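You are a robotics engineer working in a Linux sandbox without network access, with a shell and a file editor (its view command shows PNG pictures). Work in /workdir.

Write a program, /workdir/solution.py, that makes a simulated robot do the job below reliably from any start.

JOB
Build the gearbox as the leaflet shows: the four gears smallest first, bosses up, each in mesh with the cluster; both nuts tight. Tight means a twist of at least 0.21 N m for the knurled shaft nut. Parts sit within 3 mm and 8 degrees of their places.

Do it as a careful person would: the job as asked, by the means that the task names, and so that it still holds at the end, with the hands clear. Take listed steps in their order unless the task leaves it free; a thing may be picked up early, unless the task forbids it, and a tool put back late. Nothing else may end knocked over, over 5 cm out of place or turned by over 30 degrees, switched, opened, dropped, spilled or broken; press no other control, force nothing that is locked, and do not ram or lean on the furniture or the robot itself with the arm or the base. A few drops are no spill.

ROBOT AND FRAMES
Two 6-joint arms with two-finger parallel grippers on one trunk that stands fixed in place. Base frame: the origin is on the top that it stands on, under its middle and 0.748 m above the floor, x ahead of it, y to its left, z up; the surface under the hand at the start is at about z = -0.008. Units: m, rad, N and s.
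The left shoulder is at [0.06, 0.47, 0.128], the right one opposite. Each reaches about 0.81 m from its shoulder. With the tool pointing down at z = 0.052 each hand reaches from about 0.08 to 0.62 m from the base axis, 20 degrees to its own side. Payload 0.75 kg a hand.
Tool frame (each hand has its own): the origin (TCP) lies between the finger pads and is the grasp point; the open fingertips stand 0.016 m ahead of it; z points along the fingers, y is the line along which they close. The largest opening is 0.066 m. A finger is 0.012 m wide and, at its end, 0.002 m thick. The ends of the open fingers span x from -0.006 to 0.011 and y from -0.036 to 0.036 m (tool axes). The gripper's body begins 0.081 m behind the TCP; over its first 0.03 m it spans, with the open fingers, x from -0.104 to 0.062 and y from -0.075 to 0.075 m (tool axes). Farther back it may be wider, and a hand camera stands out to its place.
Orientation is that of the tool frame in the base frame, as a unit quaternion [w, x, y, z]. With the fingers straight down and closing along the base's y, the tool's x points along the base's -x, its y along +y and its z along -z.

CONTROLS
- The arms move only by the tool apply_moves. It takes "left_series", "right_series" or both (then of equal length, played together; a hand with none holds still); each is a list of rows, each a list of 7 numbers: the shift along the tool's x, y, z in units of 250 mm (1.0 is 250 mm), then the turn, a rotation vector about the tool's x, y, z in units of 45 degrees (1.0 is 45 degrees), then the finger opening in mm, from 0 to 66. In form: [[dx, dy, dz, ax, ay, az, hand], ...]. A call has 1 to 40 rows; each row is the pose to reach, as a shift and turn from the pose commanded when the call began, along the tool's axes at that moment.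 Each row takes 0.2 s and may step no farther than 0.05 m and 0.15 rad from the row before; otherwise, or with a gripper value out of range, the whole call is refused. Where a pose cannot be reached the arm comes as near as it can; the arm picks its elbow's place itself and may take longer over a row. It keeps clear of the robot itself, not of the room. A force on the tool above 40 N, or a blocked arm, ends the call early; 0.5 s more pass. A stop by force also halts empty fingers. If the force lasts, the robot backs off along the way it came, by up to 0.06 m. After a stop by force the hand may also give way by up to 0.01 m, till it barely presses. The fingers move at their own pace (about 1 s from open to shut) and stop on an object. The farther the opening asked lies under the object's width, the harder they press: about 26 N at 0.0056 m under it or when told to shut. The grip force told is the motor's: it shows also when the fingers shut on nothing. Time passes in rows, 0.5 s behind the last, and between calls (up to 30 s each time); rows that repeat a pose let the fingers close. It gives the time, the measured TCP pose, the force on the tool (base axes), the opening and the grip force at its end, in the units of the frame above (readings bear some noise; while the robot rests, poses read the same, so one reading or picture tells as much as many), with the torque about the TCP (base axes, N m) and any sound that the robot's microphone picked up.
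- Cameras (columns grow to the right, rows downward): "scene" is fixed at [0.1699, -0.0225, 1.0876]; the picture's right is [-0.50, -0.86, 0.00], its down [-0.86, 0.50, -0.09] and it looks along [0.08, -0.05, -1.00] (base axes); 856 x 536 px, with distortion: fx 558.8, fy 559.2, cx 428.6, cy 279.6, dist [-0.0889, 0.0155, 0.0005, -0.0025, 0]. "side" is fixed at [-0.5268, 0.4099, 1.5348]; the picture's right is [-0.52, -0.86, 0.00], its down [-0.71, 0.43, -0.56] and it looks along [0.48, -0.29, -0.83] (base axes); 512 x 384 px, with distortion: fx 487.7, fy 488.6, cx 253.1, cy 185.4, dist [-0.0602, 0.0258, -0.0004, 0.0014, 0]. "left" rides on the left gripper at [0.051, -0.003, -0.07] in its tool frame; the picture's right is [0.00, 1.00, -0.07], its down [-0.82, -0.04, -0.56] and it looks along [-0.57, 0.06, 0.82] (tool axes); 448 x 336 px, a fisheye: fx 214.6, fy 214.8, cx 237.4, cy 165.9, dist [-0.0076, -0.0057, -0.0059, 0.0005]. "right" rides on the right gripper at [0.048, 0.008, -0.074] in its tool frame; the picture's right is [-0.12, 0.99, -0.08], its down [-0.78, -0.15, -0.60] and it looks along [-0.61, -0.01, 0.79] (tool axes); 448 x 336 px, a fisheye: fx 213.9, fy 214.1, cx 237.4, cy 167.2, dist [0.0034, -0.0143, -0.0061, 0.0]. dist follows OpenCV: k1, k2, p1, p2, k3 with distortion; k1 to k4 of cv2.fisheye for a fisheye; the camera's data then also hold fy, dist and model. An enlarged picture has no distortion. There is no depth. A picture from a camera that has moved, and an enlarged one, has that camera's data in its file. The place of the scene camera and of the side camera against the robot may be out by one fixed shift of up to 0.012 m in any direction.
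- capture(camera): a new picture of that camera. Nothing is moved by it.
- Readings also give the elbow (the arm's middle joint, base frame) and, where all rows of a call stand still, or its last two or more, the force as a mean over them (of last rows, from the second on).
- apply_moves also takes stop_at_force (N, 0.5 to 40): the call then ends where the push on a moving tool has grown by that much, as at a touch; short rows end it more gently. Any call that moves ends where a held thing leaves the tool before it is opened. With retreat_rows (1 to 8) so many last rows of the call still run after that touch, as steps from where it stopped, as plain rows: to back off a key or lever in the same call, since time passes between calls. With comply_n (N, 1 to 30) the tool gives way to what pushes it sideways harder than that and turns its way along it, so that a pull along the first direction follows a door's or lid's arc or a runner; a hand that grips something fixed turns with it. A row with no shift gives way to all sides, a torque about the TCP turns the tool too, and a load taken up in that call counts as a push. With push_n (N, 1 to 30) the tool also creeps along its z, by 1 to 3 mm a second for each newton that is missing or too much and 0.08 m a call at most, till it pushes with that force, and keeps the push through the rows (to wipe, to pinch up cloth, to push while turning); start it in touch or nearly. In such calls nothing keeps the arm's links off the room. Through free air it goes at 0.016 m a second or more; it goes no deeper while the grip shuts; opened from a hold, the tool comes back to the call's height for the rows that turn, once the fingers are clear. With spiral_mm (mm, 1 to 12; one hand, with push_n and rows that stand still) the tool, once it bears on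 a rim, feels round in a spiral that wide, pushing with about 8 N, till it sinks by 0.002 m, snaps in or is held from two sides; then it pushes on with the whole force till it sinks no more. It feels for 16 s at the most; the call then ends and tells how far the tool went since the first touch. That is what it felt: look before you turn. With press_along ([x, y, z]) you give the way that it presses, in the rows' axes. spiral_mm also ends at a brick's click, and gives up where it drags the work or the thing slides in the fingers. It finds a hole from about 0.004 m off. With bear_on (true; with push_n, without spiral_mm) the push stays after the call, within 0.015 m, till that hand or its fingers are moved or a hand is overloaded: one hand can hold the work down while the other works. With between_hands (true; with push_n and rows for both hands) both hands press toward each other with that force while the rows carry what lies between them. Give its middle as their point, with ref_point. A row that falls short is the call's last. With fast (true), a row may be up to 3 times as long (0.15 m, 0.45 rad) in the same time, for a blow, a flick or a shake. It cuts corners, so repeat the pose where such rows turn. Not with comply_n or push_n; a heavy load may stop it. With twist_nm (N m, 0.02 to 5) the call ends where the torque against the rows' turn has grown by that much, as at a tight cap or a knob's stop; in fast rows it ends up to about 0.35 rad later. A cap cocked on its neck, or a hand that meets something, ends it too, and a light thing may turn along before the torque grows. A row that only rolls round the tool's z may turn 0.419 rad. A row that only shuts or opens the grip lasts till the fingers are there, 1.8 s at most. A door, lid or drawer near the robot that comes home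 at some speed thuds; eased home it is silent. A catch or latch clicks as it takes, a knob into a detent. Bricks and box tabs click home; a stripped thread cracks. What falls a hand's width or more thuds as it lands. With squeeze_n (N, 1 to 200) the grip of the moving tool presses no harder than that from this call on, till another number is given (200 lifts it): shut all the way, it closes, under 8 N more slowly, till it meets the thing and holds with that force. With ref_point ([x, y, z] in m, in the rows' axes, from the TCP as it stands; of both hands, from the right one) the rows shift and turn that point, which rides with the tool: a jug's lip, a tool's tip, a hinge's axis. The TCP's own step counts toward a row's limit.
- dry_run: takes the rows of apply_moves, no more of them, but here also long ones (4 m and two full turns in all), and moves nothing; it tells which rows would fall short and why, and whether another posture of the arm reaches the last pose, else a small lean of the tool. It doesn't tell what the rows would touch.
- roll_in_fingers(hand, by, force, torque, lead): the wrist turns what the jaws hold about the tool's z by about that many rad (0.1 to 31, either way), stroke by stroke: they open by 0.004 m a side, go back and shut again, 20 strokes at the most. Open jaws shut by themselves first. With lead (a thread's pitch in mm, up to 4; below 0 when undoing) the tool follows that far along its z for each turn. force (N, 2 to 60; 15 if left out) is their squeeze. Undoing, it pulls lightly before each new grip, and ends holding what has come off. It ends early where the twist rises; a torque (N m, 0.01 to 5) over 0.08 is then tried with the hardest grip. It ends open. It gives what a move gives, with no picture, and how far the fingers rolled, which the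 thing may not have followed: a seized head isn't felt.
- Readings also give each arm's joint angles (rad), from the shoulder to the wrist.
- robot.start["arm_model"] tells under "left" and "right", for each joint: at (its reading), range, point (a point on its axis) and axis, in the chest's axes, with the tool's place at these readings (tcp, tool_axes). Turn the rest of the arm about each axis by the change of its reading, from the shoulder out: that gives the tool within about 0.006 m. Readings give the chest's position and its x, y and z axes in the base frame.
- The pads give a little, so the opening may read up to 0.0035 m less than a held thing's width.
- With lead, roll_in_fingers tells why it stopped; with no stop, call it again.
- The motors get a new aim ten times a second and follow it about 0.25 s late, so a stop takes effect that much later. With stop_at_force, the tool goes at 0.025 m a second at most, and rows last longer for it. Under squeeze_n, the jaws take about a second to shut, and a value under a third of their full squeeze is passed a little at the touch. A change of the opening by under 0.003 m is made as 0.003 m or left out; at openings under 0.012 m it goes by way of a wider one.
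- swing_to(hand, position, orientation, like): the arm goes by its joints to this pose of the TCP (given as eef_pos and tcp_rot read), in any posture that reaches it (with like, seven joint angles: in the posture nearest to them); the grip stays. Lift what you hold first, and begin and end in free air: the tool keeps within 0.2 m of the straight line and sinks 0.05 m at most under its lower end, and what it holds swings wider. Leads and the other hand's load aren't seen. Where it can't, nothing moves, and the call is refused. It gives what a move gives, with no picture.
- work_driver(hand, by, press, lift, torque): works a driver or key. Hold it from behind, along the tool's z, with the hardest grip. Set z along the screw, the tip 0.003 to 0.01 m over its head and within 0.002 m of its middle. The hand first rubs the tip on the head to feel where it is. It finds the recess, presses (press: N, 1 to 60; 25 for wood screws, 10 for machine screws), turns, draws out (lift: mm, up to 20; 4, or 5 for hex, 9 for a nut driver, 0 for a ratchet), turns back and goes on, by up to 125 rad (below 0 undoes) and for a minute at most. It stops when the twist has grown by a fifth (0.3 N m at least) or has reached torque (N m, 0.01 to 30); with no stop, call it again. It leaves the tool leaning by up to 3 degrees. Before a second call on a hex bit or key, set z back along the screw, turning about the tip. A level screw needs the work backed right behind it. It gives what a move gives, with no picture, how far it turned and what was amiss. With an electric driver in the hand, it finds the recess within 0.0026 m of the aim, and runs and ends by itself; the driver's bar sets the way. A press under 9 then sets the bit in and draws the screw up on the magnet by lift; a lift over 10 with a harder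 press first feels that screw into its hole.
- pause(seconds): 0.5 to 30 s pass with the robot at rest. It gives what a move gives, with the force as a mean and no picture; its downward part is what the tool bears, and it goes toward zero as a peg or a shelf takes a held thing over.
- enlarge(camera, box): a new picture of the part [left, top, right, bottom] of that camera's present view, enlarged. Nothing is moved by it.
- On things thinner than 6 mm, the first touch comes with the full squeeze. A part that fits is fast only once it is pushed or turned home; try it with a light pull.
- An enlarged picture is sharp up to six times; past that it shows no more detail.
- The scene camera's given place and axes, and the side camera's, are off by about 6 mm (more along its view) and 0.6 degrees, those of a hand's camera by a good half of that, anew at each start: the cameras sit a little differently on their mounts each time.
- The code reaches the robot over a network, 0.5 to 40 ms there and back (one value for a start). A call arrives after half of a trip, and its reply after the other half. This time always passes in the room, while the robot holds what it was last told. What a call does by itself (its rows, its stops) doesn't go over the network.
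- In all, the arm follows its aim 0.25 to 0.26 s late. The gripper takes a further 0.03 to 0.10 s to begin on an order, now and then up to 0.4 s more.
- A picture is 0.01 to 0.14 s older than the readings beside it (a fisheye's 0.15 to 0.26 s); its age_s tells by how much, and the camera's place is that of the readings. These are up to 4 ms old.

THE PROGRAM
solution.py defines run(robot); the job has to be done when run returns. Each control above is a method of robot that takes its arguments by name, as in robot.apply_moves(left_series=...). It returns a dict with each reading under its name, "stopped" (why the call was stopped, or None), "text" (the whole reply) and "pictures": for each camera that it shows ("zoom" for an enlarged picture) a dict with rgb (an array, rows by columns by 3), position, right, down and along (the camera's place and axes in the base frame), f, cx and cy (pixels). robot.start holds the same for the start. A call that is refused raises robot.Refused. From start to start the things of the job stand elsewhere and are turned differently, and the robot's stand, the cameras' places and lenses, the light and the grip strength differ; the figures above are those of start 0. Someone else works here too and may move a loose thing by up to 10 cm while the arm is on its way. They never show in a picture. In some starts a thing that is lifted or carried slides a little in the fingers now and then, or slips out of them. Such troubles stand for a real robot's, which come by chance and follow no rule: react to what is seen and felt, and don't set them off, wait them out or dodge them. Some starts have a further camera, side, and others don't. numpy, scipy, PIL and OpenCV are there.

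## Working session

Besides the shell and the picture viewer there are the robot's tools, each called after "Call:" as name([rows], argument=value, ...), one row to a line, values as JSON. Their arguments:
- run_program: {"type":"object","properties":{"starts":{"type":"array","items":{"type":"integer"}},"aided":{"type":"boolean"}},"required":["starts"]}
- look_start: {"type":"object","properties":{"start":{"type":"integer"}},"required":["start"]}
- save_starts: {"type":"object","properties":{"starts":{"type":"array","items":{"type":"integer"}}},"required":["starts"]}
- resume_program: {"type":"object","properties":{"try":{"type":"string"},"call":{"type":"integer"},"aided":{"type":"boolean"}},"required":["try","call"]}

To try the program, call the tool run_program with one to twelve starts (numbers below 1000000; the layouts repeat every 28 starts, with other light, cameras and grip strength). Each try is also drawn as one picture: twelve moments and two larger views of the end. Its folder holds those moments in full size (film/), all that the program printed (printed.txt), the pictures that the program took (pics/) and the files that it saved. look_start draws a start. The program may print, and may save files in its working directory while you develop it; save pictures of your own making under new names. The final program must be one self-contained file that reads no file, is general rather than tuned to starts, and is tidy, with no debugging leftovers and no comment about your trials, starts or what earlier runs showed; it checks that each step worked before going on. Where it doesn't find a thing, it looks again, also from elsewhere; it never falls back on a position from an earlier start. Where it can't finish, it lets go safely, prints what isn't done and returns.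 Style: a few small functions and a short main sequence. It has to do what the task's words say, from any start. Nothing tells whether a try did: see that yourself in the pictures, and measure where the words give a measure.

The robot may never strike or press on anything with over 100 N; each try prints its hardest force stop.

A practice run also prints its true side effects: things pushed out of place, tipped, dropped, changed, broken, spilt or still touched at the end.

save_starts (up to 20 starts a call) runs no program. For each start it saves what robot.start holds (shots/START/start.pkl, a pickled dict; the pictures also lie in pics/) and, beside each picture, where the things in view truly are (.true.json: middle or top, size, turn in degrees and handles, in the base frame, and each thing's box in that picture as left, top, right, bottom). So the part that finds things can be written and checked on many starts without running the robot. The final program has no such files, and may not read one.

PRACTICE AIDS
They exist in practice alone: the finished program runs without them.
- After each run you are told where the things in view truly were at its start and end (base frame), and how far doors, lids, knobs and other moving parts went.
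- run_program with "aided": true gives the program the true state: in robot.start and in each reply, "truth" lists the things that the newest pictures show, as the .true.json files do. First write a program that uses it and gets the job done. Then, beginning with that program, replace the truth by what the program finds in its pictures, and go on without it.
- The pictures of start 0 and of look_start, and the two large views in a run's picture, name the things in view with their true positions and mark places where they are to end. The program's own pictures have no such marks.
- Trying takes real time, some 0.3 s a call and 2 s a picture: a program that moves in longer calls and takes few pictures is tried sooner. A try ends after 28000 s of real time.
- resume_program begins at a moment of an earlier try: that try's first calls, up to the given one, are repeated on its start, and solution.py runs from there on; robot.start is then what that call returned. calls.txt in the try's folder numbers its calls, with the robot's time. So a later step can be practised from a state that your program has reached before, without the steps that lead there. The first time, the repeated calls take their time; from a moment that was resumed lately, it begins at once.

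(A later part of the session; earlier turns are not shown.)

```bash
cd /workdir/dev && cat build.sh && wc -l p*.py rec.py && cat p1_base.py p2_arm.py
```

```text
#!/bin/bash
# build.sh [final]
cd /workdir/dev
if [ "$1" = final ]; then cat p1_base.py p2_arm.py p3_sight.py p4_plan.py p5_job.py | grep -v '#D$' > ../solution.py
else cat p1_base.py p2_arm.py p3_sight.py p4_plan.py p5_job.py $1 rec.py > ../solution.py; fi
python -m py_compile ../solution.py && wc -l ../solution.py
  252 p1_base.py
  259 p2_arm.py
  179 p3_sight.py
  245 p4_plan.py
  416 p5_job.py
   37 rec.py
 1388 total
"""Builds the gearbox of the leaflet with two soft arms.

The scene camera maps the bench. Each hand camera finds its own place against the wood grain of that map, which
calibrates the arms, and measures every part before it is gripped, in the fingers, and after it is let go.
Poses are 4 x 4 matrices in the base frame; lengths are in metres unless a table says millimetres.
"""
from copy import copy
from dataclasses import dataclass, replace
from itertools import product

import cv2
import numpy as np
from numpy.linalg import inv, norm
from scipy.spatial.transform import Rotation

MM, DEG = 0.001, np.pi / 180
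UP = np.array([0.0, 0.0, 1.0])


class Setback(Exception):
    """A step did not work."""


# ---------------------------------------------------------------- geometry

def frame(position=(0, 0, 0), turn=(0, 0, 0)):
    pose = np.eye(4)
    pose[:3, :3] = cv2.Rodrigues(np.array(turn, float))[0]
    pose[:3, 3] = position
    return pose


def twist(vector):
    return frame(vector[:3], vector[3:6])


def untwist(pose):
    return np.r_[pose[:3, 3], Rotation.from_matrix(pose[:3, :3]).as_rotvec()]


def from_axes(position, axes):
    return frame(position, Rotation.from_matrix(np.transpose(axes)).as_rotvec())


def apply(pose, points):
    return np.asarray(points) @ pose[:3, :3].T + pose[:3, 3]


def raised(pose, height):
    return frame(UP * height) @ pose


def gap(start, goal):
    """Shift and turn from one pose to another, in base axes."""
    return np.r_[goal[:3, 3] - start[:3, 3], untwist(goal @ inv(start))[3:]]


def heading(vector):
    return np.arctan2(vector[1], vector[0])


def level_way(angle):
    return np.array([np.cos(angle), np.sin(angle), 0])


def wrap(angle, period=2 * np.pi):
    return (angle + period / 2) % period - period / 2


def slopes(function, x, step=1e-6):
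    """Value and numerical Jacobian."""
    value = function(x)
    return value, np.stack([(function(x + step * unit) - value) / step for unit in np.eye(len(x))], -1)


def robust_fit(errors, spread, scales, x=None):
    """Minimises errors(x), rows of errors in sigmas, ignoring far-out rows; x is expected within spread of zero."""
    x = np.zeros(len(spread)) if x is None else x
    prior = np.asarray(spread) ** -2.0
    for scale in scales:
        error, jacobian = slopes(errors, x)
        weight = 1 / (1 + (error ** 2).sum(1) / scale ** 2)
        rows = (jacobian * weight[:, None, None]).reshape(-1, len(x))
        information = rows.T @ rows + np.diag(prior)
        x = x - np.linalg.solve(information, rows.T @ (error * weight[:, None]).ravel() + prior * x)
    return x


# ---------------------------------------------------------------- cameras and the map of the bench

def sample(image, pixels):
    pixels = np.clip(pixels, -1e4, 1e4).astype(np.float32)
    return cv2.remap(image, pixels[..., 0], pixels[..., 1], cv2.INTER_LINEAR, borderMode=cv2.BORDER_REPLICATE)


def blur(image, sigma):
    return cv2.GaussianBlur(image, (0, 0), sigma)


def level_grid(low, high, z, pitch):
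    x, y = np.meshgrid(np.arange(low[0], high[0], pitch), np.arange(low[1], high[1], pitch), indexing='ij')
    return np.stack([x, y, np.full_like(x, z)], -1)


class View:
    """A picture with its camera: a fisheye's, or an enlarged one, which has no distortion."""

    def __init__(self, picture):
        self.colour = picture['rgb'].astype(np.float32)
        self.focal = np.array([picture['f'], picture.get('fy', picture['f'])])
        self.centre = np.array([picture['cx'], picture['cy']])
        self.lens = np.r_[picture['dist'][::-1], 1] if picture.get('model') == 'fisheye' else None
        self.pose = from_axes(picture['position'], [picture[axis] for axis in ('right', 'down', 'along')])

    @property
    def size(self):
        return np.array(self.colour.shape[1::-1])

    def project(self, points):
        local = apply(inv(self.pose), points)
        flat = local[..., :2] / np.maximum(local[..., 2:], 1e-6)
        if self.lens is not None:
            tangent = norm(flat, axis=-1, keepdims=True) + 1e-12
            angle = np.arctan(tangent)
            flat = flat / tangent * angle * np.polyval(self.lens, angle ** 2)
        return flat * self.focal + self.centre

    def margin(self, pixels):
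        return np.minimum(pixels, self.size - 1 - pixels).min(-1)

    def flatten(self, grid):
        """Logarithmic colours at a grid of points, and which of the points are in the picture."""
        pixels = self.project(grid)
        colour = sample(self.colour, pixels)
        return np.log(colour + 12), (self.margin(pixels) > 0) & colour.any(-1)


def stitch(tiles):
    """One view out of three by three enlargements."""
    whole, total = copy(tiles[4]), 0
    whole.centre = whole.centre + whole.size
    for tile in tiles:
        zoom = whole.focal / tile.focal
        weight = np.minimum(tile.margin(np.indices(tile.size).T), 40).astype(np.float32)[..., None]
        placing = np.c_[np.diag(zoom), whole.centre - zoom * tile.centre]
        total = total + cv2.warpAffine(np.dstack([tile.colour * weight, weight]), placing, 3 * whole.size)
    whole.colour = total[..., :3] / np.maximum(total[..., 3:], 1e-6)
    return whole


def grain(grey):
    return np.tanh((blur(grey, 1) - blur(grey, 4)) / 0.05)


def meet_level(origin, rays, z):
    return origin + rays * ((z - origin[2]) / rays[..., 2])[..., None]


@dataclass
class Matches:
    """Patches of the bench: rays in a hand camera, places on the map, and weights across and along the grain."""
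    rays: np.ndarray
    places: np.ndarray
    weights: np.ndarray

    def errors(self, camera, remap=lambda places: places):
        places = remap(self.places)
        seen = meet_level(camera[:3, 3], self.rays @ camera[:3, :3].T, places[:, 2])
        return np.einsum('nij,nj->ni', self.weights, (seen - places)[:, :2])

    def agreeing(self, camera):
        good = norm(self.errors(camera), axis=1) < 3
        return Matches(self.rays[good], self.places[good], self.weights[good])


def match_patch(area, patch):
    """Shift of a patch from the middle of an area, in cells, and its weight; None without a clear match."""
    score = cv2.matchTemplate(area, patch, cv2.TM_CCOEFF_NORMED).astype(float)
    i, j = np.unravel_index(score.argmax(), score.shape)
    if score[i, j] < 0.6 or min(i, j) == 0 or max(i, j) == len(score) - 1:
        return None
    s = score[i - 1:i + 2, j - 1:j + 2]
    skew = (s[0, 2] + s[2, 0] - s[0, 0] - s[2, 2]) / 4
    bend, axes = np.linalg.eigh([[2 * s[1, 1] - s[0, 1] - s[2, 1], skew], [skew, 2 * s[1, 1] - s[1, 0] - s[1, 2]]])
    bend = np.maximum(bend, 1e-4)
    fine = axes @ np.clip(axes.T @ [s[2, 1] - s[0, 1], s[1, 2] - s[1, 0]] / (2 * bend), -1, 1)
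    sigma = np.sqrt((1.01 - s[1, 1]) / (30 * bend) + 0.2 ** 2)
    return fine + [i, j] - len(score) // 2, axes.T / sigma[:, None]


class Bench:
    """The bench top as the scene camera shows it, on a map with cells of a millimetre."""
    LOW, HIGH, PATCH = (-0.12, -0.8), (0.72, 0.7), 22

    def __init__(self, robot):
        self.robot, self.z, self.correction = robot, 0.0, np.eye(4)

    def photograph(self):
        size = np.array(self.robot.start['pictures']['scene']['rgb'].shape[1::-1])
        corners = [size * 5 // 16 * step for step in product(range(3), repeat=2)]
        boxes = [np.r_[corner, corner + size * 3 // 8].tolist() for corner in corners]
        self.view = stitch([View(self.robot.enlarge(camera='scene', box=box)['pictures']['zoom']) for box in boxes])
        self.draw(self.correction)

    def draw(self, correction):
        self.view.pose = self.view.pose @ correction
        self.grid = level_grid(self.LOW, self.HIGH, self.z, MM)
        self.colour, self.seen = self.view.flatten(self.grid)
        grey = self.colour.mean(2)
        self.grain = {cell: grain(blur(grey, 0.5 * cell)[::cell, ::cell]) for cell in (1, 2, 3)}

    def correct(self, correction, z):
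        self.correction, self.z = self.correction @ correction, z
        self.draw(correction)

    def remapped(self, places, correction, z):
        """Where places of the map would lie with a corrected scene camera and bench height."""
        better = self.view.pose @ correction
        return meet_level(better[:3, 3], apply(inv(self.view.pose), places) @ better[:3, :3].T, z)

    def match(self, view, cell, reach):
        n, eye = self.PATCH, view.pose[:3, 3]
        span = 1.8 * (eye[2] - self.z)
        first = np.maximum((eye[:2] - span - self.LOW) / (cell * MM), 0).astype(int)
        window = tuple(slice(i, i + int(2 * span / (cell * MM))) for i in first)
        grid, area = self.grid[::cell, ::cell][window], np.pad(self.grain[cell][window], reach)
        colour, seen = view.flatten(grid)
        picture, usable = grain(colour.mean(2)), seen & self.seen[::cell, ::cell][window]
        found = []
        for i, j in product(*(range(0, size - n, n * 2 // 3) for size in usable.shape)):
            if usable[i:i + n, j:j + n].all():
                hit = match_patch(area[i:i + n + 2 * reach, j:j + n + 2 * reach], picture[i:i + n, j:j + n])
                if hit:
                    middle = (grid[i, j] + grid[i + n - 1, j + n - 1]) / 2
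                    found.append((middle, middle + np.r_[hit[0] * cell * MM, 0], hit[1] / (cell * MM)))
        if len(found) < 5:
            return None
        middles, places, weights = map(np.array, zip(*found))
        return Matches(apply(inv(view.pose), middles), places, weights)

    def locate(self, view, rounds):
        """Corrects a hand view's pose against the map. Returns the agreeing patches, or None if too few agree."""
        guess, spread = view.pose, np.r_[[0.3 * MM] * 3, [0.1 * DEG] * 3] * np.prod(rounds[0])
        for cell, reach in rounds:
            matches = self.match(view, cell, reach)
            if not matches:
                return None
            change = robust_fit(lambda x: matches.errors(guess @ twist(x)), spread,
                                (4 * reach, 2 * reach, reach, 3, 2, 2), untwist(inv(guess) @ view.pose))
            view.pose = guess @ twist(change)
        good = matches.agreeing(view.pose)
        return good if len(good.rays) > max(25, 0.55 * len(matches.rays)) else None


# ---------------------------------------------------------------- the arms

FINGERTIP = 16 * MM
WIDE_OPEN = 66 * MM
WRIST = 0.2
TRAVEL_HEIGHT = 0.185


def pointing_down(position, yaw, tilt=0.0):
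    """Tool pose with the camera behind the fingers as seen along yaw, and the fingers leaning forward by tilt."""
    return frame(position, UP * yaw) @ frame(turn=(0, np.pi - tilt, 0))


def yaw_of(tool):
    return heading(tool[:3, 1]) - np.pi / 2


class Arm:
    """One arm. Its poses are true ones: the readings, corrected by the calibration."""
    JOINTS = [0, 1, 3, 4, 5, 6]
    FRICTION = np.array([3, 15, 6, 2.5, 2.5, 2.5]) * 1e-3
    SAG = np.array([0, 16, 6, 0, 0, 0]) * 1e-3
    FLAWS = np.r_[[2 * DEG] * 6, [1 * DEG] * 6, [3 * MM] * 3, [0.4 * DEG] * 3]

    def __init__(self, robot, side, bench):
        self.robot, self.side, self.bench = robot, side, bench
        start, model = robot.start, robot.start['arm_model'][side]
        chest = from_axes(start['chest position'], start['chest axes'])
        self.points = apply(chest, model['point'])[self.JOINTS]
        axes = np.array(model['axis'])[self.JOINTS] @ chest[:3, :3].T
        self.axes = axes / norm(axes, axis=1, keepdims=True)
        self.zero, self.limits = np.array(model['at'])[self.JOINTS], np.array(model['range'])[self.JOINTS]
        self.zero_tool = chest @ from_axes(model['tcp'], model['tool_axes'])
        self.shoulder, self.outward = self.points[1], np.sign(self.points[1, 1])
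        self.length = norm(self.points[2] - self.shoulder) + norm(self.points[4] - self.points[2])
        self.flaws, self.slack = np.zeros(len(self.FLAWS)), np.zeros(6)
        self.opening, self.hanging, self.parked, self.other = WIDE_OPEN, 0.0, False, None
        self.note(start)
        self.camera = View(start['pictures'][side])
        self.bracket = inv(self.chain(self.joints)[0]) @ self.camera.pose

    def chain(self, joints):
        """Tool pose and Jacobian."""
        pose, points, axes = np.eye(4), [], []
        for point, axis, angle in zip(self.points, self.axes, joints - self.zero):
            points.append(apply(pose, point))
            axes.append(pose[:3, :3] @ axis)
            pose = pose @ frame(point, axis * angle) @ frame(-point)
        pose = pose @ self.zero_tool
        return pose, np.c_[np.cross(axes, pose[:3, 3] - points), axes].T

    def bent(self, joints, flaws):
        """True joint angles: each is off by a constant and gives under the hand's weight."""
        return joints + flaws[:6] + flaws[6:12] * self.chain(joints)[1][2]

    def camera_at(self, joints, flaws):
        return self.chain(self.bent(joints, flaws))[0] @ self.bracket @ twist(flaws[12:])

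    def solve(self, pose, joints):
        for _ in range(6):
            reached, jacobian = self.chain(joints)
            change = np.linalg.solve(jacobian.T @ jacobian + 1e-5 * np.eye(6), jacobian.T @ gap(reached, pose))
            joints = joints + change / max(1, norm(change) / 0.4)
        return joints

    @property
    def pose(self):
        return self.chain(self.bent(self.joints, self.flaws))[0]

    @property
    def holding(self):
        return self.opening == 0 and self.width > 4 * MM

    def note(self, reply):
        joints = np.array(reply[f'{self.side}_joint angles'])[self.JOINTS]
        pose, jacobian = self.chain(joints)
        self.joints = joints + np.linalg.pinv(jacobian[:3]) @ (reply[f'{self.side}_eef_pos'] - pose[:3, 3])
        self.width = reply[f'{self.side}_gripper_width']

    def play(self, rows, **options):
        """Plays shifts and turns, given from the commanded pose, at the present opening. Returns why it stopped."""
        units = [0.25] * 3 + [np.pi / 4] * 3
        series = [[*(np.array(row) / units).tolist(), float(self.opening / MM)] for row in rows]
        reply = self.robot.apply_moves(**{f'{self.side}_series': series}, **options)
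        self.note(reply)
        if reply['stopped']:
            self.slack = self.SAG / self.FRICTION
        return reply['stopped'] or ''

    def follow(self, path, touching=False):
        """Moves along true poses, leading each joint by what its friction will hold back.

        slack is how far each joint's command is ahead of it, in units of that friction; only a touch takes it past one.
        """
        joints = self.bent(self.joints, self.flaws)
        shift, slack, read = self.joints - self.SAG - joints, self.slack, self.joints
        aims = [joints + shift + self.FRICTION * slack]
        for pose in path:
            before, joints = joints, self.solve(pose, joints)
            slack = np.clip(np.clip(slack, -1, 1) + 1.5 * (joints - before) / self.FRICTION, -1, 1)
            aims.append(joints + shift + self.FRICTION * slack)
        poses = through([self.chain(aim)[0] for aim in aims + aims[-1:]], 0.048, 0.14)
        self.parked = False
        for first in range(0, len(poses) - 1, 40):
            stopped = self.play([untwist(inv(poses[first]) @ pose) for pose in poses[first + 1:first + 41]])
            if stopped and touching and 'left the tool' not in stopped:
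                return
            if stopped:
                raise Setback(stopped)
        missed = (aims[-1] + self.SAG - self.joints) / self.FRICTION - slack
        self.slack = slack + missed if touching else np.clip(slack + missed * (abs(self.joints - read) < 0.003), -1, 1)

    def move(self, *goals, stride=0.015, touching=False):
        self.follow(through([self.pose, *goals], stride)[1:], touching)

    def descend(self, goal, tolerance, point=(0, 0, FINGERTIP)):
        """Comes down to a pose, anew until a point that rides with the tool is as near to its goal as asked."""
        for attempt in range(5):
            if attempt:
                self.move(raised(goal, 8 * MM))
            self.move(goal, stride=0.01)
            miss = apply(goal, point) - apply(self.pose, point)
            if norm(miss[:2]) < tolerance and abs(miss[2]) < 2.5 * MM:
                break
        log('   descend', attempt, miss * 1e3)  #D

    def roll(self, angle, stride=0.4, **options):
        """Turns the last joint alone. Returns why it stopped."""
        angles = np.linspace(0, angle, int(abs(angle) / stride) + 2)[1:]
        return self.play(np.outer(angles, np.eye(6)[5]), **options)

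    def stretch(self, pose):
        return norm(apply(pose, (0, 0, -WRIST)) - self.shoulder) / self.length

    def lifted(self, pose):
        """The pose at a height that clears the work, drawn in as far as reach and the leaflet ask."""
        pose = raised(pose, max(0, self.bench.z + TRAVEL_HEIGHT + self.hanging - pose[2, 3]))
        inward = (self.shoulder - pose[:3, 3]) * [1, 1, 0]
        while self.stretch(pose) > 0.985 or pose[0, 3] > 0.44:
            pose = frame(inward * 0.01) @ pose
        return pose

    def travel(self, goal):
        self.other.park()
        self.swing(goal)

    def swing(self, goal):
        """Goes up, across and down to a pose in free air."""
        start, end = self.lifted(self.pose), self.lifted(goal)
        bearings = [heading(pose[:3, 3] - self.shoulder) for pose in (start, end)]
        yaws = [bearing + wrap(yaw_of(pose) - bearing) for pose, bearing in zip((start, end), bearings)]
        across = line(start, end, 0.04, spin=yaws[1] - yaws[0])
        for pose in across[:-1]:
            radius = pose[:2, 3] - self.shoulder[:2]
            pose[:2, 3] += radius * max(0, 0.19 / norm(radius) - 1)
        self.follow(line(self.pose, start, 0.03) + [start] + across + [end] + line(end, goal, 0.03))

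    def park(self):
        """Swings out of the other arm's way and out of the scene camera's view of the work."""
        if not self.parked:
            self.swing(pointing_down(self.shoulder + [0.06, 0.27 * self.outward, 0.19], 75 * DEG * self.outward))
            self.parked = True

    def grip(self, opening, squeeze=200):
        self.opening = opening
        self.play(np.zeros((2, 6)), squeeze_n=squeeze)

    def view_of(self, picture):
        view = View(picture)
        self.joints = self.solve(view.pose @ inv(self.bracket), self.joints)
        view.pose = self.camera_at(self.joints, self.flaws)
        return view

    def picture(self):
        return self.view_of(self.robot.capture(camera=self.side)['pictures'][self.side])

    def close_up(self, place, radius):
        """An enlarged picture of what lies within a radius of a place."""
        self.camera.pose = self.camera_at(self.joints, self.flaws)
        half = self.camera.focal * np.arctan(radius / norm(place - self.camera.pose[:3, 3]))
        middle = np.clip(self.camera.project(place), half, self.camera.size - half)
        box = np.clip([middle - half, middle + half], 0, self.camera.size).astype(int).ravel().tolist()
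        return self.view_of(self.robot.enlarge(camera=self.side, box=box)['pictures']['zoom'])


def line(start, goal, stride, turn=0.11, spin=0.0):
    """Poses along a straight line; spin is a turn about the upright that is to be made that way round."""
    way = np.r_[gap(start, goal)[:3], gap(frame(turn=UP * spin) @ start, goal)[3:]]
    count = int(max(norm(way[:3]) / stride, (norm(way[3:]) + abs(spin)) / turn)) + 1
    upright = frame(-start[:3, 3]) @ start
    return [frame(start[:3, 3] + way[:3] * t, UP * spin * t) @ frame(turn=way[3:] * t) @ upright
            for t in np.arange(1, count + 1) / count]


def through(corners, stride, turn=0.11):
    return corners[:1] + [pose for start, goal in zip(corners, corners[1:]) for pose in line(start, goal, stride, turn)]


def nearest(arms, place):
    return min(arms, key=lambda arm: norm(arm.shoulder - place))


# ---------------------------------------------------------------- calibration

# x, distance from the middle line, z, turn from the arm's own bearing and tilt (degrees)
CALIBRATION_POSES = [(0.30, 0.30, 0.22, 0, 0), (0.34, 0.16, 0.21, -60, 0), (0.29, 0.05, 0.21, 0, 22),
                     (0.21, 0.15, 0.21, 70, 0), (0.22, 0.26, 0.19, 0, -18), (0.34, 0.28, 0.19, 75, 20),
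                     (0.36, 0.38, 0.20, -70, 15)]
FIRST_FIX = ((3, 18), (3, 8), (2, 4), (1, 3), (1, 2))


def fit_flaws(bench, arms, sightings):
    """Fits the scene camera's pose, the bench's height and both arms' flaws to the hand cameras' sightings."""
    solvers = [np.linalg.pinv(slopes(lambda x: matches.errors(view.pose @ twist(x)).ravel(), np.zeros(6))[1])
               for _, _, view, matches in sightings]
    noise = np.r_[[0.3 * MM] * 3, [0.07 * DEG] * 3]

    def errors(x):
        flaws = dict(zip(arms, np.split(x[7:], len(arms))))
        return np.array([solver @ matches.errors(arm.camera_at(joints, flaws[arm]),
                                                 lambda places: bench.remapped(places, twist(x), bench.z + x[6])).ravel()
                         for (arm, joints, _, matches), solver in zip(sightings, solvers)]) / noise

    spread = np.r_[[8 * MM] * 3, [0.7 * DEG] * 3, 8 * MM, np.tile(Arm.FLAWS, len(arms))]
    x = robust_fit(errors, spread, (1000, 100, 10, 4, 3))
    misfits = norm(errors(x), axis=1)
    for arm, flaws in zip(arms, np.split(x[7:], len(arms))):
        arm.flaws = flaws
    bench.correct(twist(x), bench.z + x[6])
    log('calibration', misfits, [len(s[3].rays) for s in sightings], bench.z)  #D
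    return misfits


def calibrate(bench, arms):
    shots = []
    for arm in arms:
        for x, y, z, turn, tilt in CALIBRATION_POSES:
            place = np.array([x, y * arm.outward, z])
            arm.travel(pointing_down(place, heading(place - arm.shoulder) + turn * DEG * arm.outward, tilt * DEG))
            arm.play(np.zeros((1, 6)))
            view = arm.picture()
            shots.append((arm, arm.joints, view))
        arm.park()
    for rounds in (FIRST_FIX, FIRST_FIX[1:], FIRST_FIX[2:]):
        sightings = []
        for arm, joints, view in shots:
            view.pose = arm.camera_at(joints, arm.flaws)
            matches = bench.locate(view, rounds)
            if matches:
                sightings.append((arm, joints, view, matches))
        if len(sightings) < 3:
            raise Setback('the hand cameras do not recognise the bench')
        misfits = fit_flaws(bench, arms, sightings)
    bench.wood = np.concatenate([sighting[3].places for sighting in sightings])
    for arm in arms:
        if sum(sighting[0] is arm and misfit < 8 for sighting, misfit in zip(sightings, misfits)) < 4:
            raise Setback(f'the {arm.side} arm could not be calibrated')
```

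```bash
cd /workdir/dev && cat p3_sight.py
```

```text
# ---------------------------------------------------------------- shapes, and how they are found in pictures

def loop(z, radius, straight=(0, 0), middle=(0, 0)):
    """The short edges, as pairs of points, that make up a level circle or a box with rounded corners."""
    angles = (np.arange(97) + 0.5) * np.pi / 48
    way = np.c_[np.cos(angles), np.sin(angles)]
    corners = np.c_[way * radius + np.sign(way) * straight + middle, np.full(97, z)]
    length = np.r_[0, np.cumsum(norm(np.diff(corners, axis=0), axis=1))]
    marks = np.linspace(0, length[-1], int(length[-1] / 2) + 40)
    points = np.transpose([np.interp(marks, length, column) for column in corners.T])
    return np.stack([points[:-1], points[1:]], 1)


def flanks(z, count, radius):
    """The edges of a ring of teeth where they cross the pitch circle."""
    angles = (np.arange(2 * count) + 0.5) * np.pi / count
    way = np.c_[np.cos(angles), np.sin(angles), 0 * angles]
    return np.stack([way * (radius - 0.5), way * (radius + 0.5)], 1) + UP * z


@dataclass(eq=False)
class Shape:
    """A kind of thing, in millimetres at the kit's nominal size, about the middle of its underside."""
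    loops: list
    radius: float
    height: float
    width: float = 0       # where the fingers hold it
    tips: float = 0        # and how high their tips then are
    teeth: tuple = ()      # height, count, pitch radius
    feet: tuple = ()       # lower edges of its walls, running with the outside on their right
    round: bool = True

    def seen_from(self, view, pose, unit):
        """The shape with those of its lower edges that face the camera."""
        eye = apply(inv(pose), view.pose[:3, 3]) / unit
        facing = [foot[np.cross(eye - foot[:, 0], foot[:, 1] - foot[:, 0])[:, 2] > 0] for foot in self.feet]
        return replace(self, loops=self.loops + facing, feet=())

    def plain(self):
        """The shape for slanting views, in which a gear's boss is a surer mark than its teeth."""
        return replace(self, teeth=(), radius=20) if self.loops is BOSS else self

    def edges(self, unit):
        return np.concatenate(self.loops + ([flanks(*self.teeth)] if self.teeth else [])) * unit


def ring(bore, radius, height, tips, *feet):
    return Shape([loop(height, bore), loop(height, radius)], radius, height, 2 * radius, tips, feet=feet)


def gear(count):
    return Shape(BOSS, count + 2, 18, 38.4, 10, (8.5, count, count))


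BOSS = [loop(17.7, 9.95), loop(18.2, 13.1), loop(18.2, 16.85), loop(17.7, 18.8)]
WASHER = ring(6.1, 14, 3, -6, loop(0.3, 14), loop(0.3, 6.1)[:, ::-1])
SHIM = ring(10.3, 18, 3, -6, loop(0.3, 18), loop(0.3, 10.3)[:, ::-1])
COLLAR = ring(9.85, 13.5, 14, 2, loop(0.6, 13.5))
NUT = ring(5.3, 13.8, 14, 2, loop(2.5, 13.8))
CLUSTER = Shape([loop(86, 5.9), loop(86, 8.2)], 44, 86, 18.3, 74, (7.3, 55, 42.6))
BRIDGE = Shape([loop(12, 1, (47, 15)), loop(12, 5.9, middle=(30, 0)), loop(12, 5.9, middle=(-30, 0))],
               51, 12, 32, 2, feet=(loop(0, 1, (47, 15)),), round=False)
THIN, THICK, THREAD_TOP, STUD_TOP = 30, -30, 131.5, 136
STUDS = [loop(STUD_TOP, 4, middle=(THIN, 0)), loop(STUD_TOP, 4, middle=(THICK, 0))]
SHOULDER = Shape([loop(104, 9.4), loop(109, 7)], 10, 109)
PLATE = Shape([loop(8, 1, (117.5, 68.1), (-2, 0)), loop(21, 30.5, (53, 24), (-2, 0))], 141, 22, round=False)
OUTLINE = PLATE.loops[:1] + [loop(10.5, 8.4, middle=bolt) for bolt in product((-107.8, 103.8), (-55.8, 55.8))]


def edge_field(colour):
    """Each cell's edge direction as a complex number with the angle doubled, so that light and dark may swap."""
    smooth = blur(colour, 0.7)
    slope = (cv2.Sobel(smooth, -1, 0, 1) + 1j * cv2.Sobel(smooth, -1, 1, 0)) / 8
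    strength = np.sqrt((abs(slope) ** 2).mean(2)) + 1e-6
    return (slope ** 2).mean(2) / (strength * (strength + 0.04))


def correlate(field, cells, weights):
    """For each cell of a field, the weighted mean of the field at the given offsets from it."""
    half = int(abs(cells).max()) + 2
    kernel = np.zeros((2 * half + 1,) * 2, np.float32)
    for corner in product((0, 1), repeat=2):
        near = np.floor(cells).astype(int) + corner
        np.add.at(kernel, tuple((near + half).T), weights * np.prod(1 - abs(near - cells), 1) / len(cells))
    return cv2.filter2D(field.astype(np.float32), -1, kernel, borderType=cv2.BORDER_CONSTANT)


@dataclass
class Sighting:
    score: float
    pose: np.ndarray
    eye: np.ndarray


def best_of(sightings):
    return max(sightings, key=lambda sighting: sighting.score)


class Search:
    """How well a shape would fit a view at each place near the origin of a plane, standing on that plane."""

    def __init__(self, view, shape, unit, plane, reach, pitch, yaws=(0,)):
        self.view, self.unit, self.plane, self.pitch, self.top = view, unit, plane, pitch, shape.height * unit
        half = np.ceil((np.ones(2) * reach + shape.radius * unit) / pitch + 2) * pitch
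        self.places = level_grid(-half, half, 0, pitch)
        self.score, self.yaw = self.match_loops(shape.loops, yaws)
        if shape.teeth:
            wave = self.match_teeth(*shape.teeth)
            self.score, self.yaw = 0.5 * self.score + 0.8 * abs(wave), np.angle(wave) / shape.teeth[1]
        self.score[(abs(self.places[..., :2]) > reach).any(-1)] = 0

    def level(self, z):
        return self.view.flatten(apply(self.plane, self.places + UP * z * self.unit))

    def match_loops(self, loops, yaws):
        edges, levels = np.concatenate(loops), []
        for z in np.unique(edges[:, 0, 2]):
            colour, seen = self.level(z)
            levels.append((edge_field(colour) * seen, edges[edges[:, 0, 2] == z] @ [1, 1j, 0]))
        best, best_yaw = -1, 0
        for yaw in yaws:
            score = 0
            for field, ends in levels:
                ends = ends * np.exp(1j * yaw) * self.unit / self.pitch
                middles, normals = ends.mean(1), -np.exp(2j * np.angle(ends[:, 1] - ends[:, 0])) * len(ends) / len(edges)
                cells = np.c_[middles.real, middles.imag]
                score = score + correlate(field.real, cells, normals.real) + correlate(field.imag, cells, normals.imag)
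            best, best_yaw = np.maximum(score, best), np.where(score > best, yaw, best_yaw)
        return best, best_yaw

    def match_teeth(self, z, count, radius):
        colour, seen = self.level(z)
        grey = colour.mean(2)
        stripes = np.tanh((grey - blur(grey, 2 * MM / self.pitch)) / 0.08) * seen
        angles = np.arange(12 * count) * np.pi / (6 * count)
        cells = np.c_[np.cos(angles), np.sin(angles)] * radius * self.unit / self.pitch
        return correlate(stripes, cells, np.cos(count * angles)) + 1j * correlate(stripes, cells, np.sin(count * angles))

    def apart(self, pose, height):
        """For each place, how far the shape's top would be seen from the top of a thing of that pose and height."""
        eye, top = apply(inv(self.plane), [self.view.pose[:3, 3], apply(pose, UP * height * self.unit)])
        return norm((self.places - meet_level(eye, top - eye, self.top))[..., :2], axis=-1)

    def best(self, weight=1.0):
        score = self.score * weight
        cell = np.unravel_index(score.argmax(), score.shape)
        return Sighting(score[cell], self.plane @ frame(self.places[cell], UP * self.yaw[cell]), self.view.pose[:3, 3])


def trace(view, edges, reach):
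    """Looks across each edge for its image. Returns the pixels found, and normals as long as each find is sure."""
    ends = view.project(edges)
    middles, along = ends.mean(1), ends[:, 1] - ends[:, 0]
    normals = along[:, ::-1] * [1, -1] / norm(along, axis=1, keepdims=True)
    offsets = np.arange(-2 * reach, 2 * reach + 0.1, 0.2)
    profiles = sample(blur(view.colour, 0.6), middles[:, None] + normals[:, None] * offsets[:, None])
    slope = norm(np.gradient(cv2.GaussianBlur(profiles, (15, 1), 2.5), 0.2, axis=1), axis=2)
    peak = np.pad((slope[:, 1:-1] > slope[:, :-2]) & (slope[:, 1:-1] >= slope[:, 2:]), ((0, 0), (1, 1)))
    sureness = peak * slope / (slope + 12) * np.exp(-0.5 * (offsets / reach) ** 2) * (view.margin(middles) > 2)[:, None]
    return middles + normals * offsets[sureness.argmax(1), None], normals * sureness.max(1)[:, None]


def fit_edges(views, edges, guess, spread, start=None):
    """Fits a thing's edges to views. spread: how far its pose, in its own axes, and its size may be off the guess."""
    def placed(x, points):
        return apply(guess @ twist(x), points * (1 + x[6]))

    def errors(x):
        points = placed(x, edges.mean(1))
        return np.concatenate([((view.project(points) - pixels) * normals).sum(1)
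                               for view, (pixels, normals) in zip(views, traces)])[:, None] / 0.5

    x = np.r_[untwist(inv(guess) @ (guess if start is None else start)), 0]
    for reach in (4, 3, 2, 1.5, 1.5):
        traces = [trace(view, placed(x, edges), reach) for view in views]
        x = robust_fit(errors, np.array(spread) + 1e-6, (reach, reach * 0.7), x)
    return guess @ twist(x), 1 + x[6]
```

```bash
cd /workdir/dev && cat p4_plan.py
```

```text
# ---------------------------------------------------------------- the kit, and where its parts are

@dataclass(eq=False)
class Part:
    name: str
    shape: Shape
    shaft: float           # its place along the plate,
    seat: float            # the height of its seat
    holder: float = 0      # and of the holder it comes on, in nominal millimetres
    pose: np.ndarray = None
    lost_at: np.ndarray = None
    grip: object = None    # the grip that brought it to its shaft
    tight: bool = False


TRUNK_RADIUS = 0.07


def leaflet_order():
    return [Part('bronze washer', WASHER, THIN, 22, 35), Part('spacer collar', COLLAR, THICK, 22),
            Part('gear cluster', CLUSTER, THIN, 25), Part('smallest gear', gear(37), THICK, 36),
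            Part('small gear', gear(41), THICK, 54), Part('large gear', gear(45), THICK, 72),
            Part('largest gear', gear(48), THICK, 90), Part('black shim', SHIM, THICK, 108, 35),
            Part('bridge', BRIDGE, 0, 111), Part('first nut', NUT, THICK, 123), Part('second nut', NUT, THIN, 123)]


def distances(mask, cell):
    """Signed distance from the marked cells of a map."""
    outside, inside = (cv2.distanceTransform(np.uint8(side), cv2.DIST_L2, 5) for side in (~mask, mask))
    return (outside - inside) * cell


class Kit:
    """The base plate, the parts and what else is on the bench. unit is the length of a nominal millimetre."""
    CELL = 3

    def __init__(self, bench):
        self.bench, self.parts, self.unit = bench, leaflet_order(), MM
        self.plate = self.holder = None

    def on_shaft(self, shaft, height):
        return self.plate @ frame(np.array([shaft, 0, height]) * self.unit)

    def search_bench(self, view, shape, unit, height, pitch):
        low, high = np.array(self.bench.LOW), np.array(self.bench.HIGH)
        plane = frame([*(low + high) / 2, self.bench.z + height * unit])
        yaws = [0] if shape.round else np.arange(0, np.pi, 2 * pitch / (shape.radius * MM))
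        return Search(view, shape, unit, plane, (high - low) / 2 - 0.07, pitch, yaws)

    def spot_plate(self):
        finds = [(self.search_bench(self.bench.view, PLATE, unit, 0, 4 * MM).best(), unit)
                 for unit in np.arange(0.91, 1.05, 0.03) * MM]
        sighting, unit = max(finds, key=lambda find: find[0].score)
        self.plate, growth = fit_edges([self.bench.view], np.concatenate(OUTLINE) * unit, sighting.pose,
                                       [3 * MM, 3 * MM, 0, 0, 0, 2 * DEG, 0.02])
        self.unit = unit * growth
        log('plate', sighting.score, self.plate[:3, 3] * 1e3, heading(self.plate[:3, 0]) / DEG, self.unit)  #D

    def measure_plate(self, views):
        """Finds out which shaft is the thick one, and the exact place and size of the plate."""
        def thickness(shaft):
            return sum(Search(view, SHOULDER, self.unit, self.on_shaft(shaft, 0), 7 * MM, 0.5 * MM).best().score
                       for view in views)

        log('thickness', thickness(THICK), thickness(THIN))  #D
        if thickness(THIN) > thickness(THICK):
            self.plate = self.plate @ frame((-4 * self.unit, 0, 0), UP * np.pi)
        outline, studs = (np.concatenate(loops) * self.unit for loops in (OUTLINE, STUDS))
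        base, growth = fit_edges(views, outline, self.plate, [2 * MM, 2 * MM, 0.1 * MM, 0, 0, 1 * DEG, 0.005])
        self.outline = apply(base, outline * growth)
        self.plate, _ = fit_edges(views, studs, base, [0.5 * MM, 0.5 * MM, 1 * MM, 0, 0, 0.1 * DEG, 0])
        log('plate', self.plate[:3, 3] * 1e3, untwist(inv(base) @ self.plate) * 1e3, growth)  #D

    def spot(self, part, views, heights, decoys=()):
        """The best match for a part in some views, away from other parts and from decoys, and best where it was lost."""
        finds = []
        others = [(other.pose, other.shape) for other in self.parts if other.pose is not None]
        for view, height in product(views, heights):
            search, weight = self.search_bench(view, part.shape, self.unit, height, MM), 1 - height / 1000
            for pose, shape in others + [(decoy, part.shape) for decoy in decoys] + [(self.on_shaft(THICK, 0), SHOULDER)]:
                apart = search.apart(pose, shape.height)
                weight = weight * (apart > 8 * MM) * np.where(apart < shape.radius * self.unit, 0.8, 1)
            if part.lost_at is not None:
                weight = weight * np.where(search.apart(part.lost_at, 0) < 0.13, 1, 0.7)
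            elif height == part.holder > 0:
                weight = weight * np.where(self.holder is None or search.apart(self.holder, 3) < 60 * MM, 1.4, 0.9)
            finds.append(search.best(weight))
        return best_of(finds)

    def spot_parts(self):
        """Looks for all the parts in the scene picture, the big and unmistakable ones first."""
        for part in sorted(self.parts, key=lambda part: -part.shape.radius):
            sighting = self.spot(part, [self.bench.view], {0, part.holder})
            part.pose = sighting.pose if sighting.score > 0.45 else None
            if part.holder and self.holder is None:
                self.holder = part.pose
            log('spot', part.name, f'{sighting.score:.2f}', sighting.pose[:3, 3] * 1e3)  #D

    def map_clutter(self):
        """Maps how far each place is from anything that is not bare wood, and from big things like the leaflet.

        Bare wood is a stretch without steps in colour, seams aside, in which the hand cameras have matched the grain.
        """
        cell, every = self.CELL * MM, np.s_[::self.CELL, ::self.CELL]
        seamless = cv2.morphologyEx(blur(self.bench.colour, 0.7), cv2.MORPH_CLOSE, np.ones((7, 7)))
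        steps = cv2.morphologyEx(seamless, cv2.MORPH_GRADIENT, np.ones((5, 5))).max(2) > 0.16
        count, stretches = cv2.connectedComponents(np.uint8(distances((steps | ~self.bench.seen)[every], cell) > 7 * MM))
        matched = np.bincount(self.read_map(stretches, self.bench.wood), minlength=count)
        bare = (matched > 10 + 0.003 * np.bincount(stretches.ravel()))[stretches] & (stretches > 0)
        self.spots, self.to_clutter = self.bench.grid[every], distances(distances(~bare, cell) < -13 * MM, cell) - 4 * MM
        cores = (self.to_clutter < -60 * MM) & (norm(self.spots - self.plate[:3, 3], axis=2) > 0.13)
        self.to_tall = np.maximum(distances(cores, cell) - 85 * MM, self.to_clutter)
        self.to_tall = np.minimum(self.to_tall, norm(self.spots[..., :2], axis=2) - TRUNK_RADIUS)

    def bodies(self, without=None):
        """Rows of x, y, radius and top for the shafts and the parts."""
        posts = [(self.on_shaft(shaft, 0), 8, STUD_TOP) for shaft in (THIN, THICK)]
        posts += [(part.pose, part.shape.radius, part.shape.height) for part in self.parts
                  if part.pose is not None and part is not without]
        return np.array([(*pose[:2, 3], radius * self.unit, pose[2, 3] + height * self.unit)
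                         for pose, radius, height in posts])

    def read_map(self, values, points):
        cells = np.round((points[..., :2] - self.bench.LOW) / (self.CELL * MM)).astype(int)
        return values[tuple(np.moveaxis(np.clip(cells, 0, np.array(values.shape) - 1), -1, 0))]

    def crowding(self, points, bodies):
        """A cost for points of the hand that come near known bodies, low clutter or tall things."""
        beside = norm(points[:, None, :2] - bodies[:, :2], axis=2) - bodies[:, 2]
        known = np.maximum(beside, points[:, None, 2] - bodies[:, 3]).min()
        height = points[:, 2] - self.bench.z
        low = np.maximum(self.read_map(self.to_clutter, points), height - 60 * MM)
        tall = (self.read_map(self.to_tall, points) + 0.2 * height).min()
        return (max(0, 15 * MM - known) * 3 + np.clip(8 * MM - low, 0, 8 * MM).mean() + max(0, 15 * MM - tall) / 2) / MM


# ---------------------------------------------------------------- choosing an arm and a grip

TILTS = np.array([0, 10, 20, 30]) * DEG
HOVER = 45 * MM
RELAY_COST = 25


def hand_points(opening):
    """Corners of the fingers, the rail, its bracket, the camera and the motor, in the tool frame."""
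    fingers = [(x, side * (opening / MM / 2 + y), 16 - 97 * t) for t in np.linspace(0, 1, 7) for side in (-1, 1)
               for x in (-2 - 22 * t, 8 + 35 * t) for y in (0, 2 + 40 * t)]
    rail = product((-35, 0, 35), range(-80, 81, 20), [-81])
    bracket = product((-104, -80, -56), (-25, 0, 25), [-81])
    camera = product((35, 50, 65), (-18, 0, 18), [-60])
    motor = product((-35, 45), (-40, -20, 0, 20, 40), (-105, -130))
    return np.array([*fingers, *rail, *bracket, *camera, *motor]) * MM


@dataclass
class Grip:
    """How an arm holds a part: the way its fingers lean, and by how much."""
    arm: Arm
    yaw: float
    tilt: float
    cost: float = np.inf

    def tool(self, kit, shape, pose):
        """A nut is held on the axis of the wrist, anything else in the middle of the pads or at their lower corner."""
        yaw = self.yaw if shape.round else self.yaw + wrap(heading(pose[:3, 0]) - self.yaw, np.pi)
        across = 0.7 * MM if shape is NUT else np.interp(self.tilt, (0, 20 * DEG), (2.5 * MM, 5.5 * MM))
        standing = frame(pose[:3, 3], np.cross(UP, pose[:3, 2]))
        return standing @ pointing_down(UP * shape.tips * kit.unit, yaw, self.tilt) @ frame((-across, 0, -FINGERTIP))


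def best_grip(kit, arm, tilt, part, pose, rise, bodies):
    """The yaw at which an arm best holds a part at a pose, and can also raise it from there."""
    bearing, best = heading(pose[:3, 3] - arm.shoulder), Grip(arm, 0, tilt)
    yaws = bearing + np.arange(-135, 136, 15) * DEG if part.shape.round else heading(pose[:3, 0]) + np.r_[0, np.pi]
    hand = hand_points(part.shape.width * kit.unit + 14 * MM)
    for grip in (Grip(arm, yaw, tilt) for yaw in yaws):
        tool, roll = grip.tool(kit, part.shape, pose), abs(wrap(grip.yaw - bearing))
        stretch = max(arm.stretch(tool), arm.stretch(raised(tool, rise)))
        if 0.25 < stretch < 0.985 and roll < 155 * DEG:
            grip.cost = kit.crowding(apply(tool, hand), bodies) + 20 * tilt + 2 * roll + 300 * max(0, stretch - 0.95)
            best = min(best, grip, key=lambda grip: grip.cost)
    return best


def bench_grip(kit, arm, tilt, part, pose):
    return best_grip(kit, arm, tilt, part, pose, HOVER + 10 * MM, kit.bodies(part))


def lowest_hold(part):
    """How far down its shaft a part can be carried before the stud meets the palm, in nominal millimetres."""
    return max(part.seat, STUD_TOP - 90 - part.shape.tips)


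def shaft_grip(kit, arm, tilt, part):
    if tilt and part.shape is NUT:
        return Grip(arm, 0, tilt)
    other_shafts = kit.bodies()[:2][[part.shaft != THIN, part.shaft != THICK]]
    rise = (STUD_TOP + 15 - lowest_hold(part)) * kit.unit
    return best_grip(kit, arm, tilt, part, kit.on_shaft(part.shaft, lowest_hold(part)), rise, other_shafts)


def free_spots(kit, part):
    """Bare places on the bench that have room for a part."""
    spots, bodies = kit.spots[::7, ::7].reshape(-1, 3), kit.bodies(part)
    room = np.minimum(kit.read_map(kit.to_clutter, spots),
                      (norm(spots[:, None, :2] - bodies[:, :2], axis=2) - bodies[:, 2]).min(1))
    room -= part.shape.radius * kit.unit
    usable = (room > 5 * MM) & (abs(spots[:, 0] - 0.27) < 0.2) & (norm(spots[:, :2], axis=1) > 0.15)
    return spots[usable], room[usable]


def plan(kit, arms, part):
    """The grip to take a part with, the grip to deliver it with, and a spot if it has to be set down on the way."""
    holds = list(product(arms, TILTS))
    takes = [bench_grip(kit, arm, tilt, part, part.pose) for arm, tilt in holds]
    mounts = [shaft_grip(kit, arm, tilt, part) for arm, tilt in holds]
    plans = [(take.cost + mount.cost, take, mount, None) for take, mount in zip(takes, mounts)]
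    takes, mounts = ([grip for grip in grips if grip.cost < np.inf] for grips in (takes, mounts))
    if takes and mounts and min(entry[0] for entry in plans) > RELAY_COST:
        spots, room = free_spots(kit, part)
        shoulders = [min(grips, key=lambda grip: grip.cost).arm.shoulder for grips in (takes, mounts)]
        tightness = np.maximum(0, 25 - room / MM)
        strain = np.max([np.maximum(norm(spots - shoulder, axis=1), 0.45) for shoulder in shoulders], axis=0)
        for index in np.argsort(strain + 4 * MM * tightness)[:25]:
            spot = frame(spots[index], UP * heading(kit.plate[:3, 0]))
            onward = min(bench_grip(kit, mount.arm, mount.tilt, part, spot).cost + mount.cost for mount in mounts)
            for take in takes:
                leave = bench_grip(kit, take.arm, take.tilt, part, spot)
                plans.append((take.cost + leave.cost + tightness[index] + RELAY_COST + onward, take, leave, spot))
    cost, take, deliver, spot = min(plans, key=lambda entry: entry[0])
    log('plan', part.name, f'{cost:.0f} ({take.cost:.0f} {deliver.cost:.0f})', take.arm.side, np.array([take.tilt, take.yaw, deliver.yaw]) / DEG, None if spot is None else spot[:2, 3] * 1e3)  #D
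    if cost == np.inf:
        raise Setback(f'the {part.name} is out of reach')
    return take, deliver, spot


def way_aside(kit, arm, part):
    """The grip, the part and a near, free spot at which an arm can set down the part that it holds."""
    spots, room = free_spots(kit, part)
    tilt = np.arccos(-arm.pose[2, 2])
    near = np.argsort(norm(spots - arm.pose[:3, 3], axis=1) + norm(spots - arm.shoulder, axis=1) - 4 * np.minimum(room, 25 * MM))
    poses = [frame(spot, UP * yaw_of(arm.pose)) for spot in spots[near[:25]]]
    return min(((bench_grip(kit, arm, tilt, part, pose), part, pose) for pose in poses), key=lambda way: way[0].cost)
```

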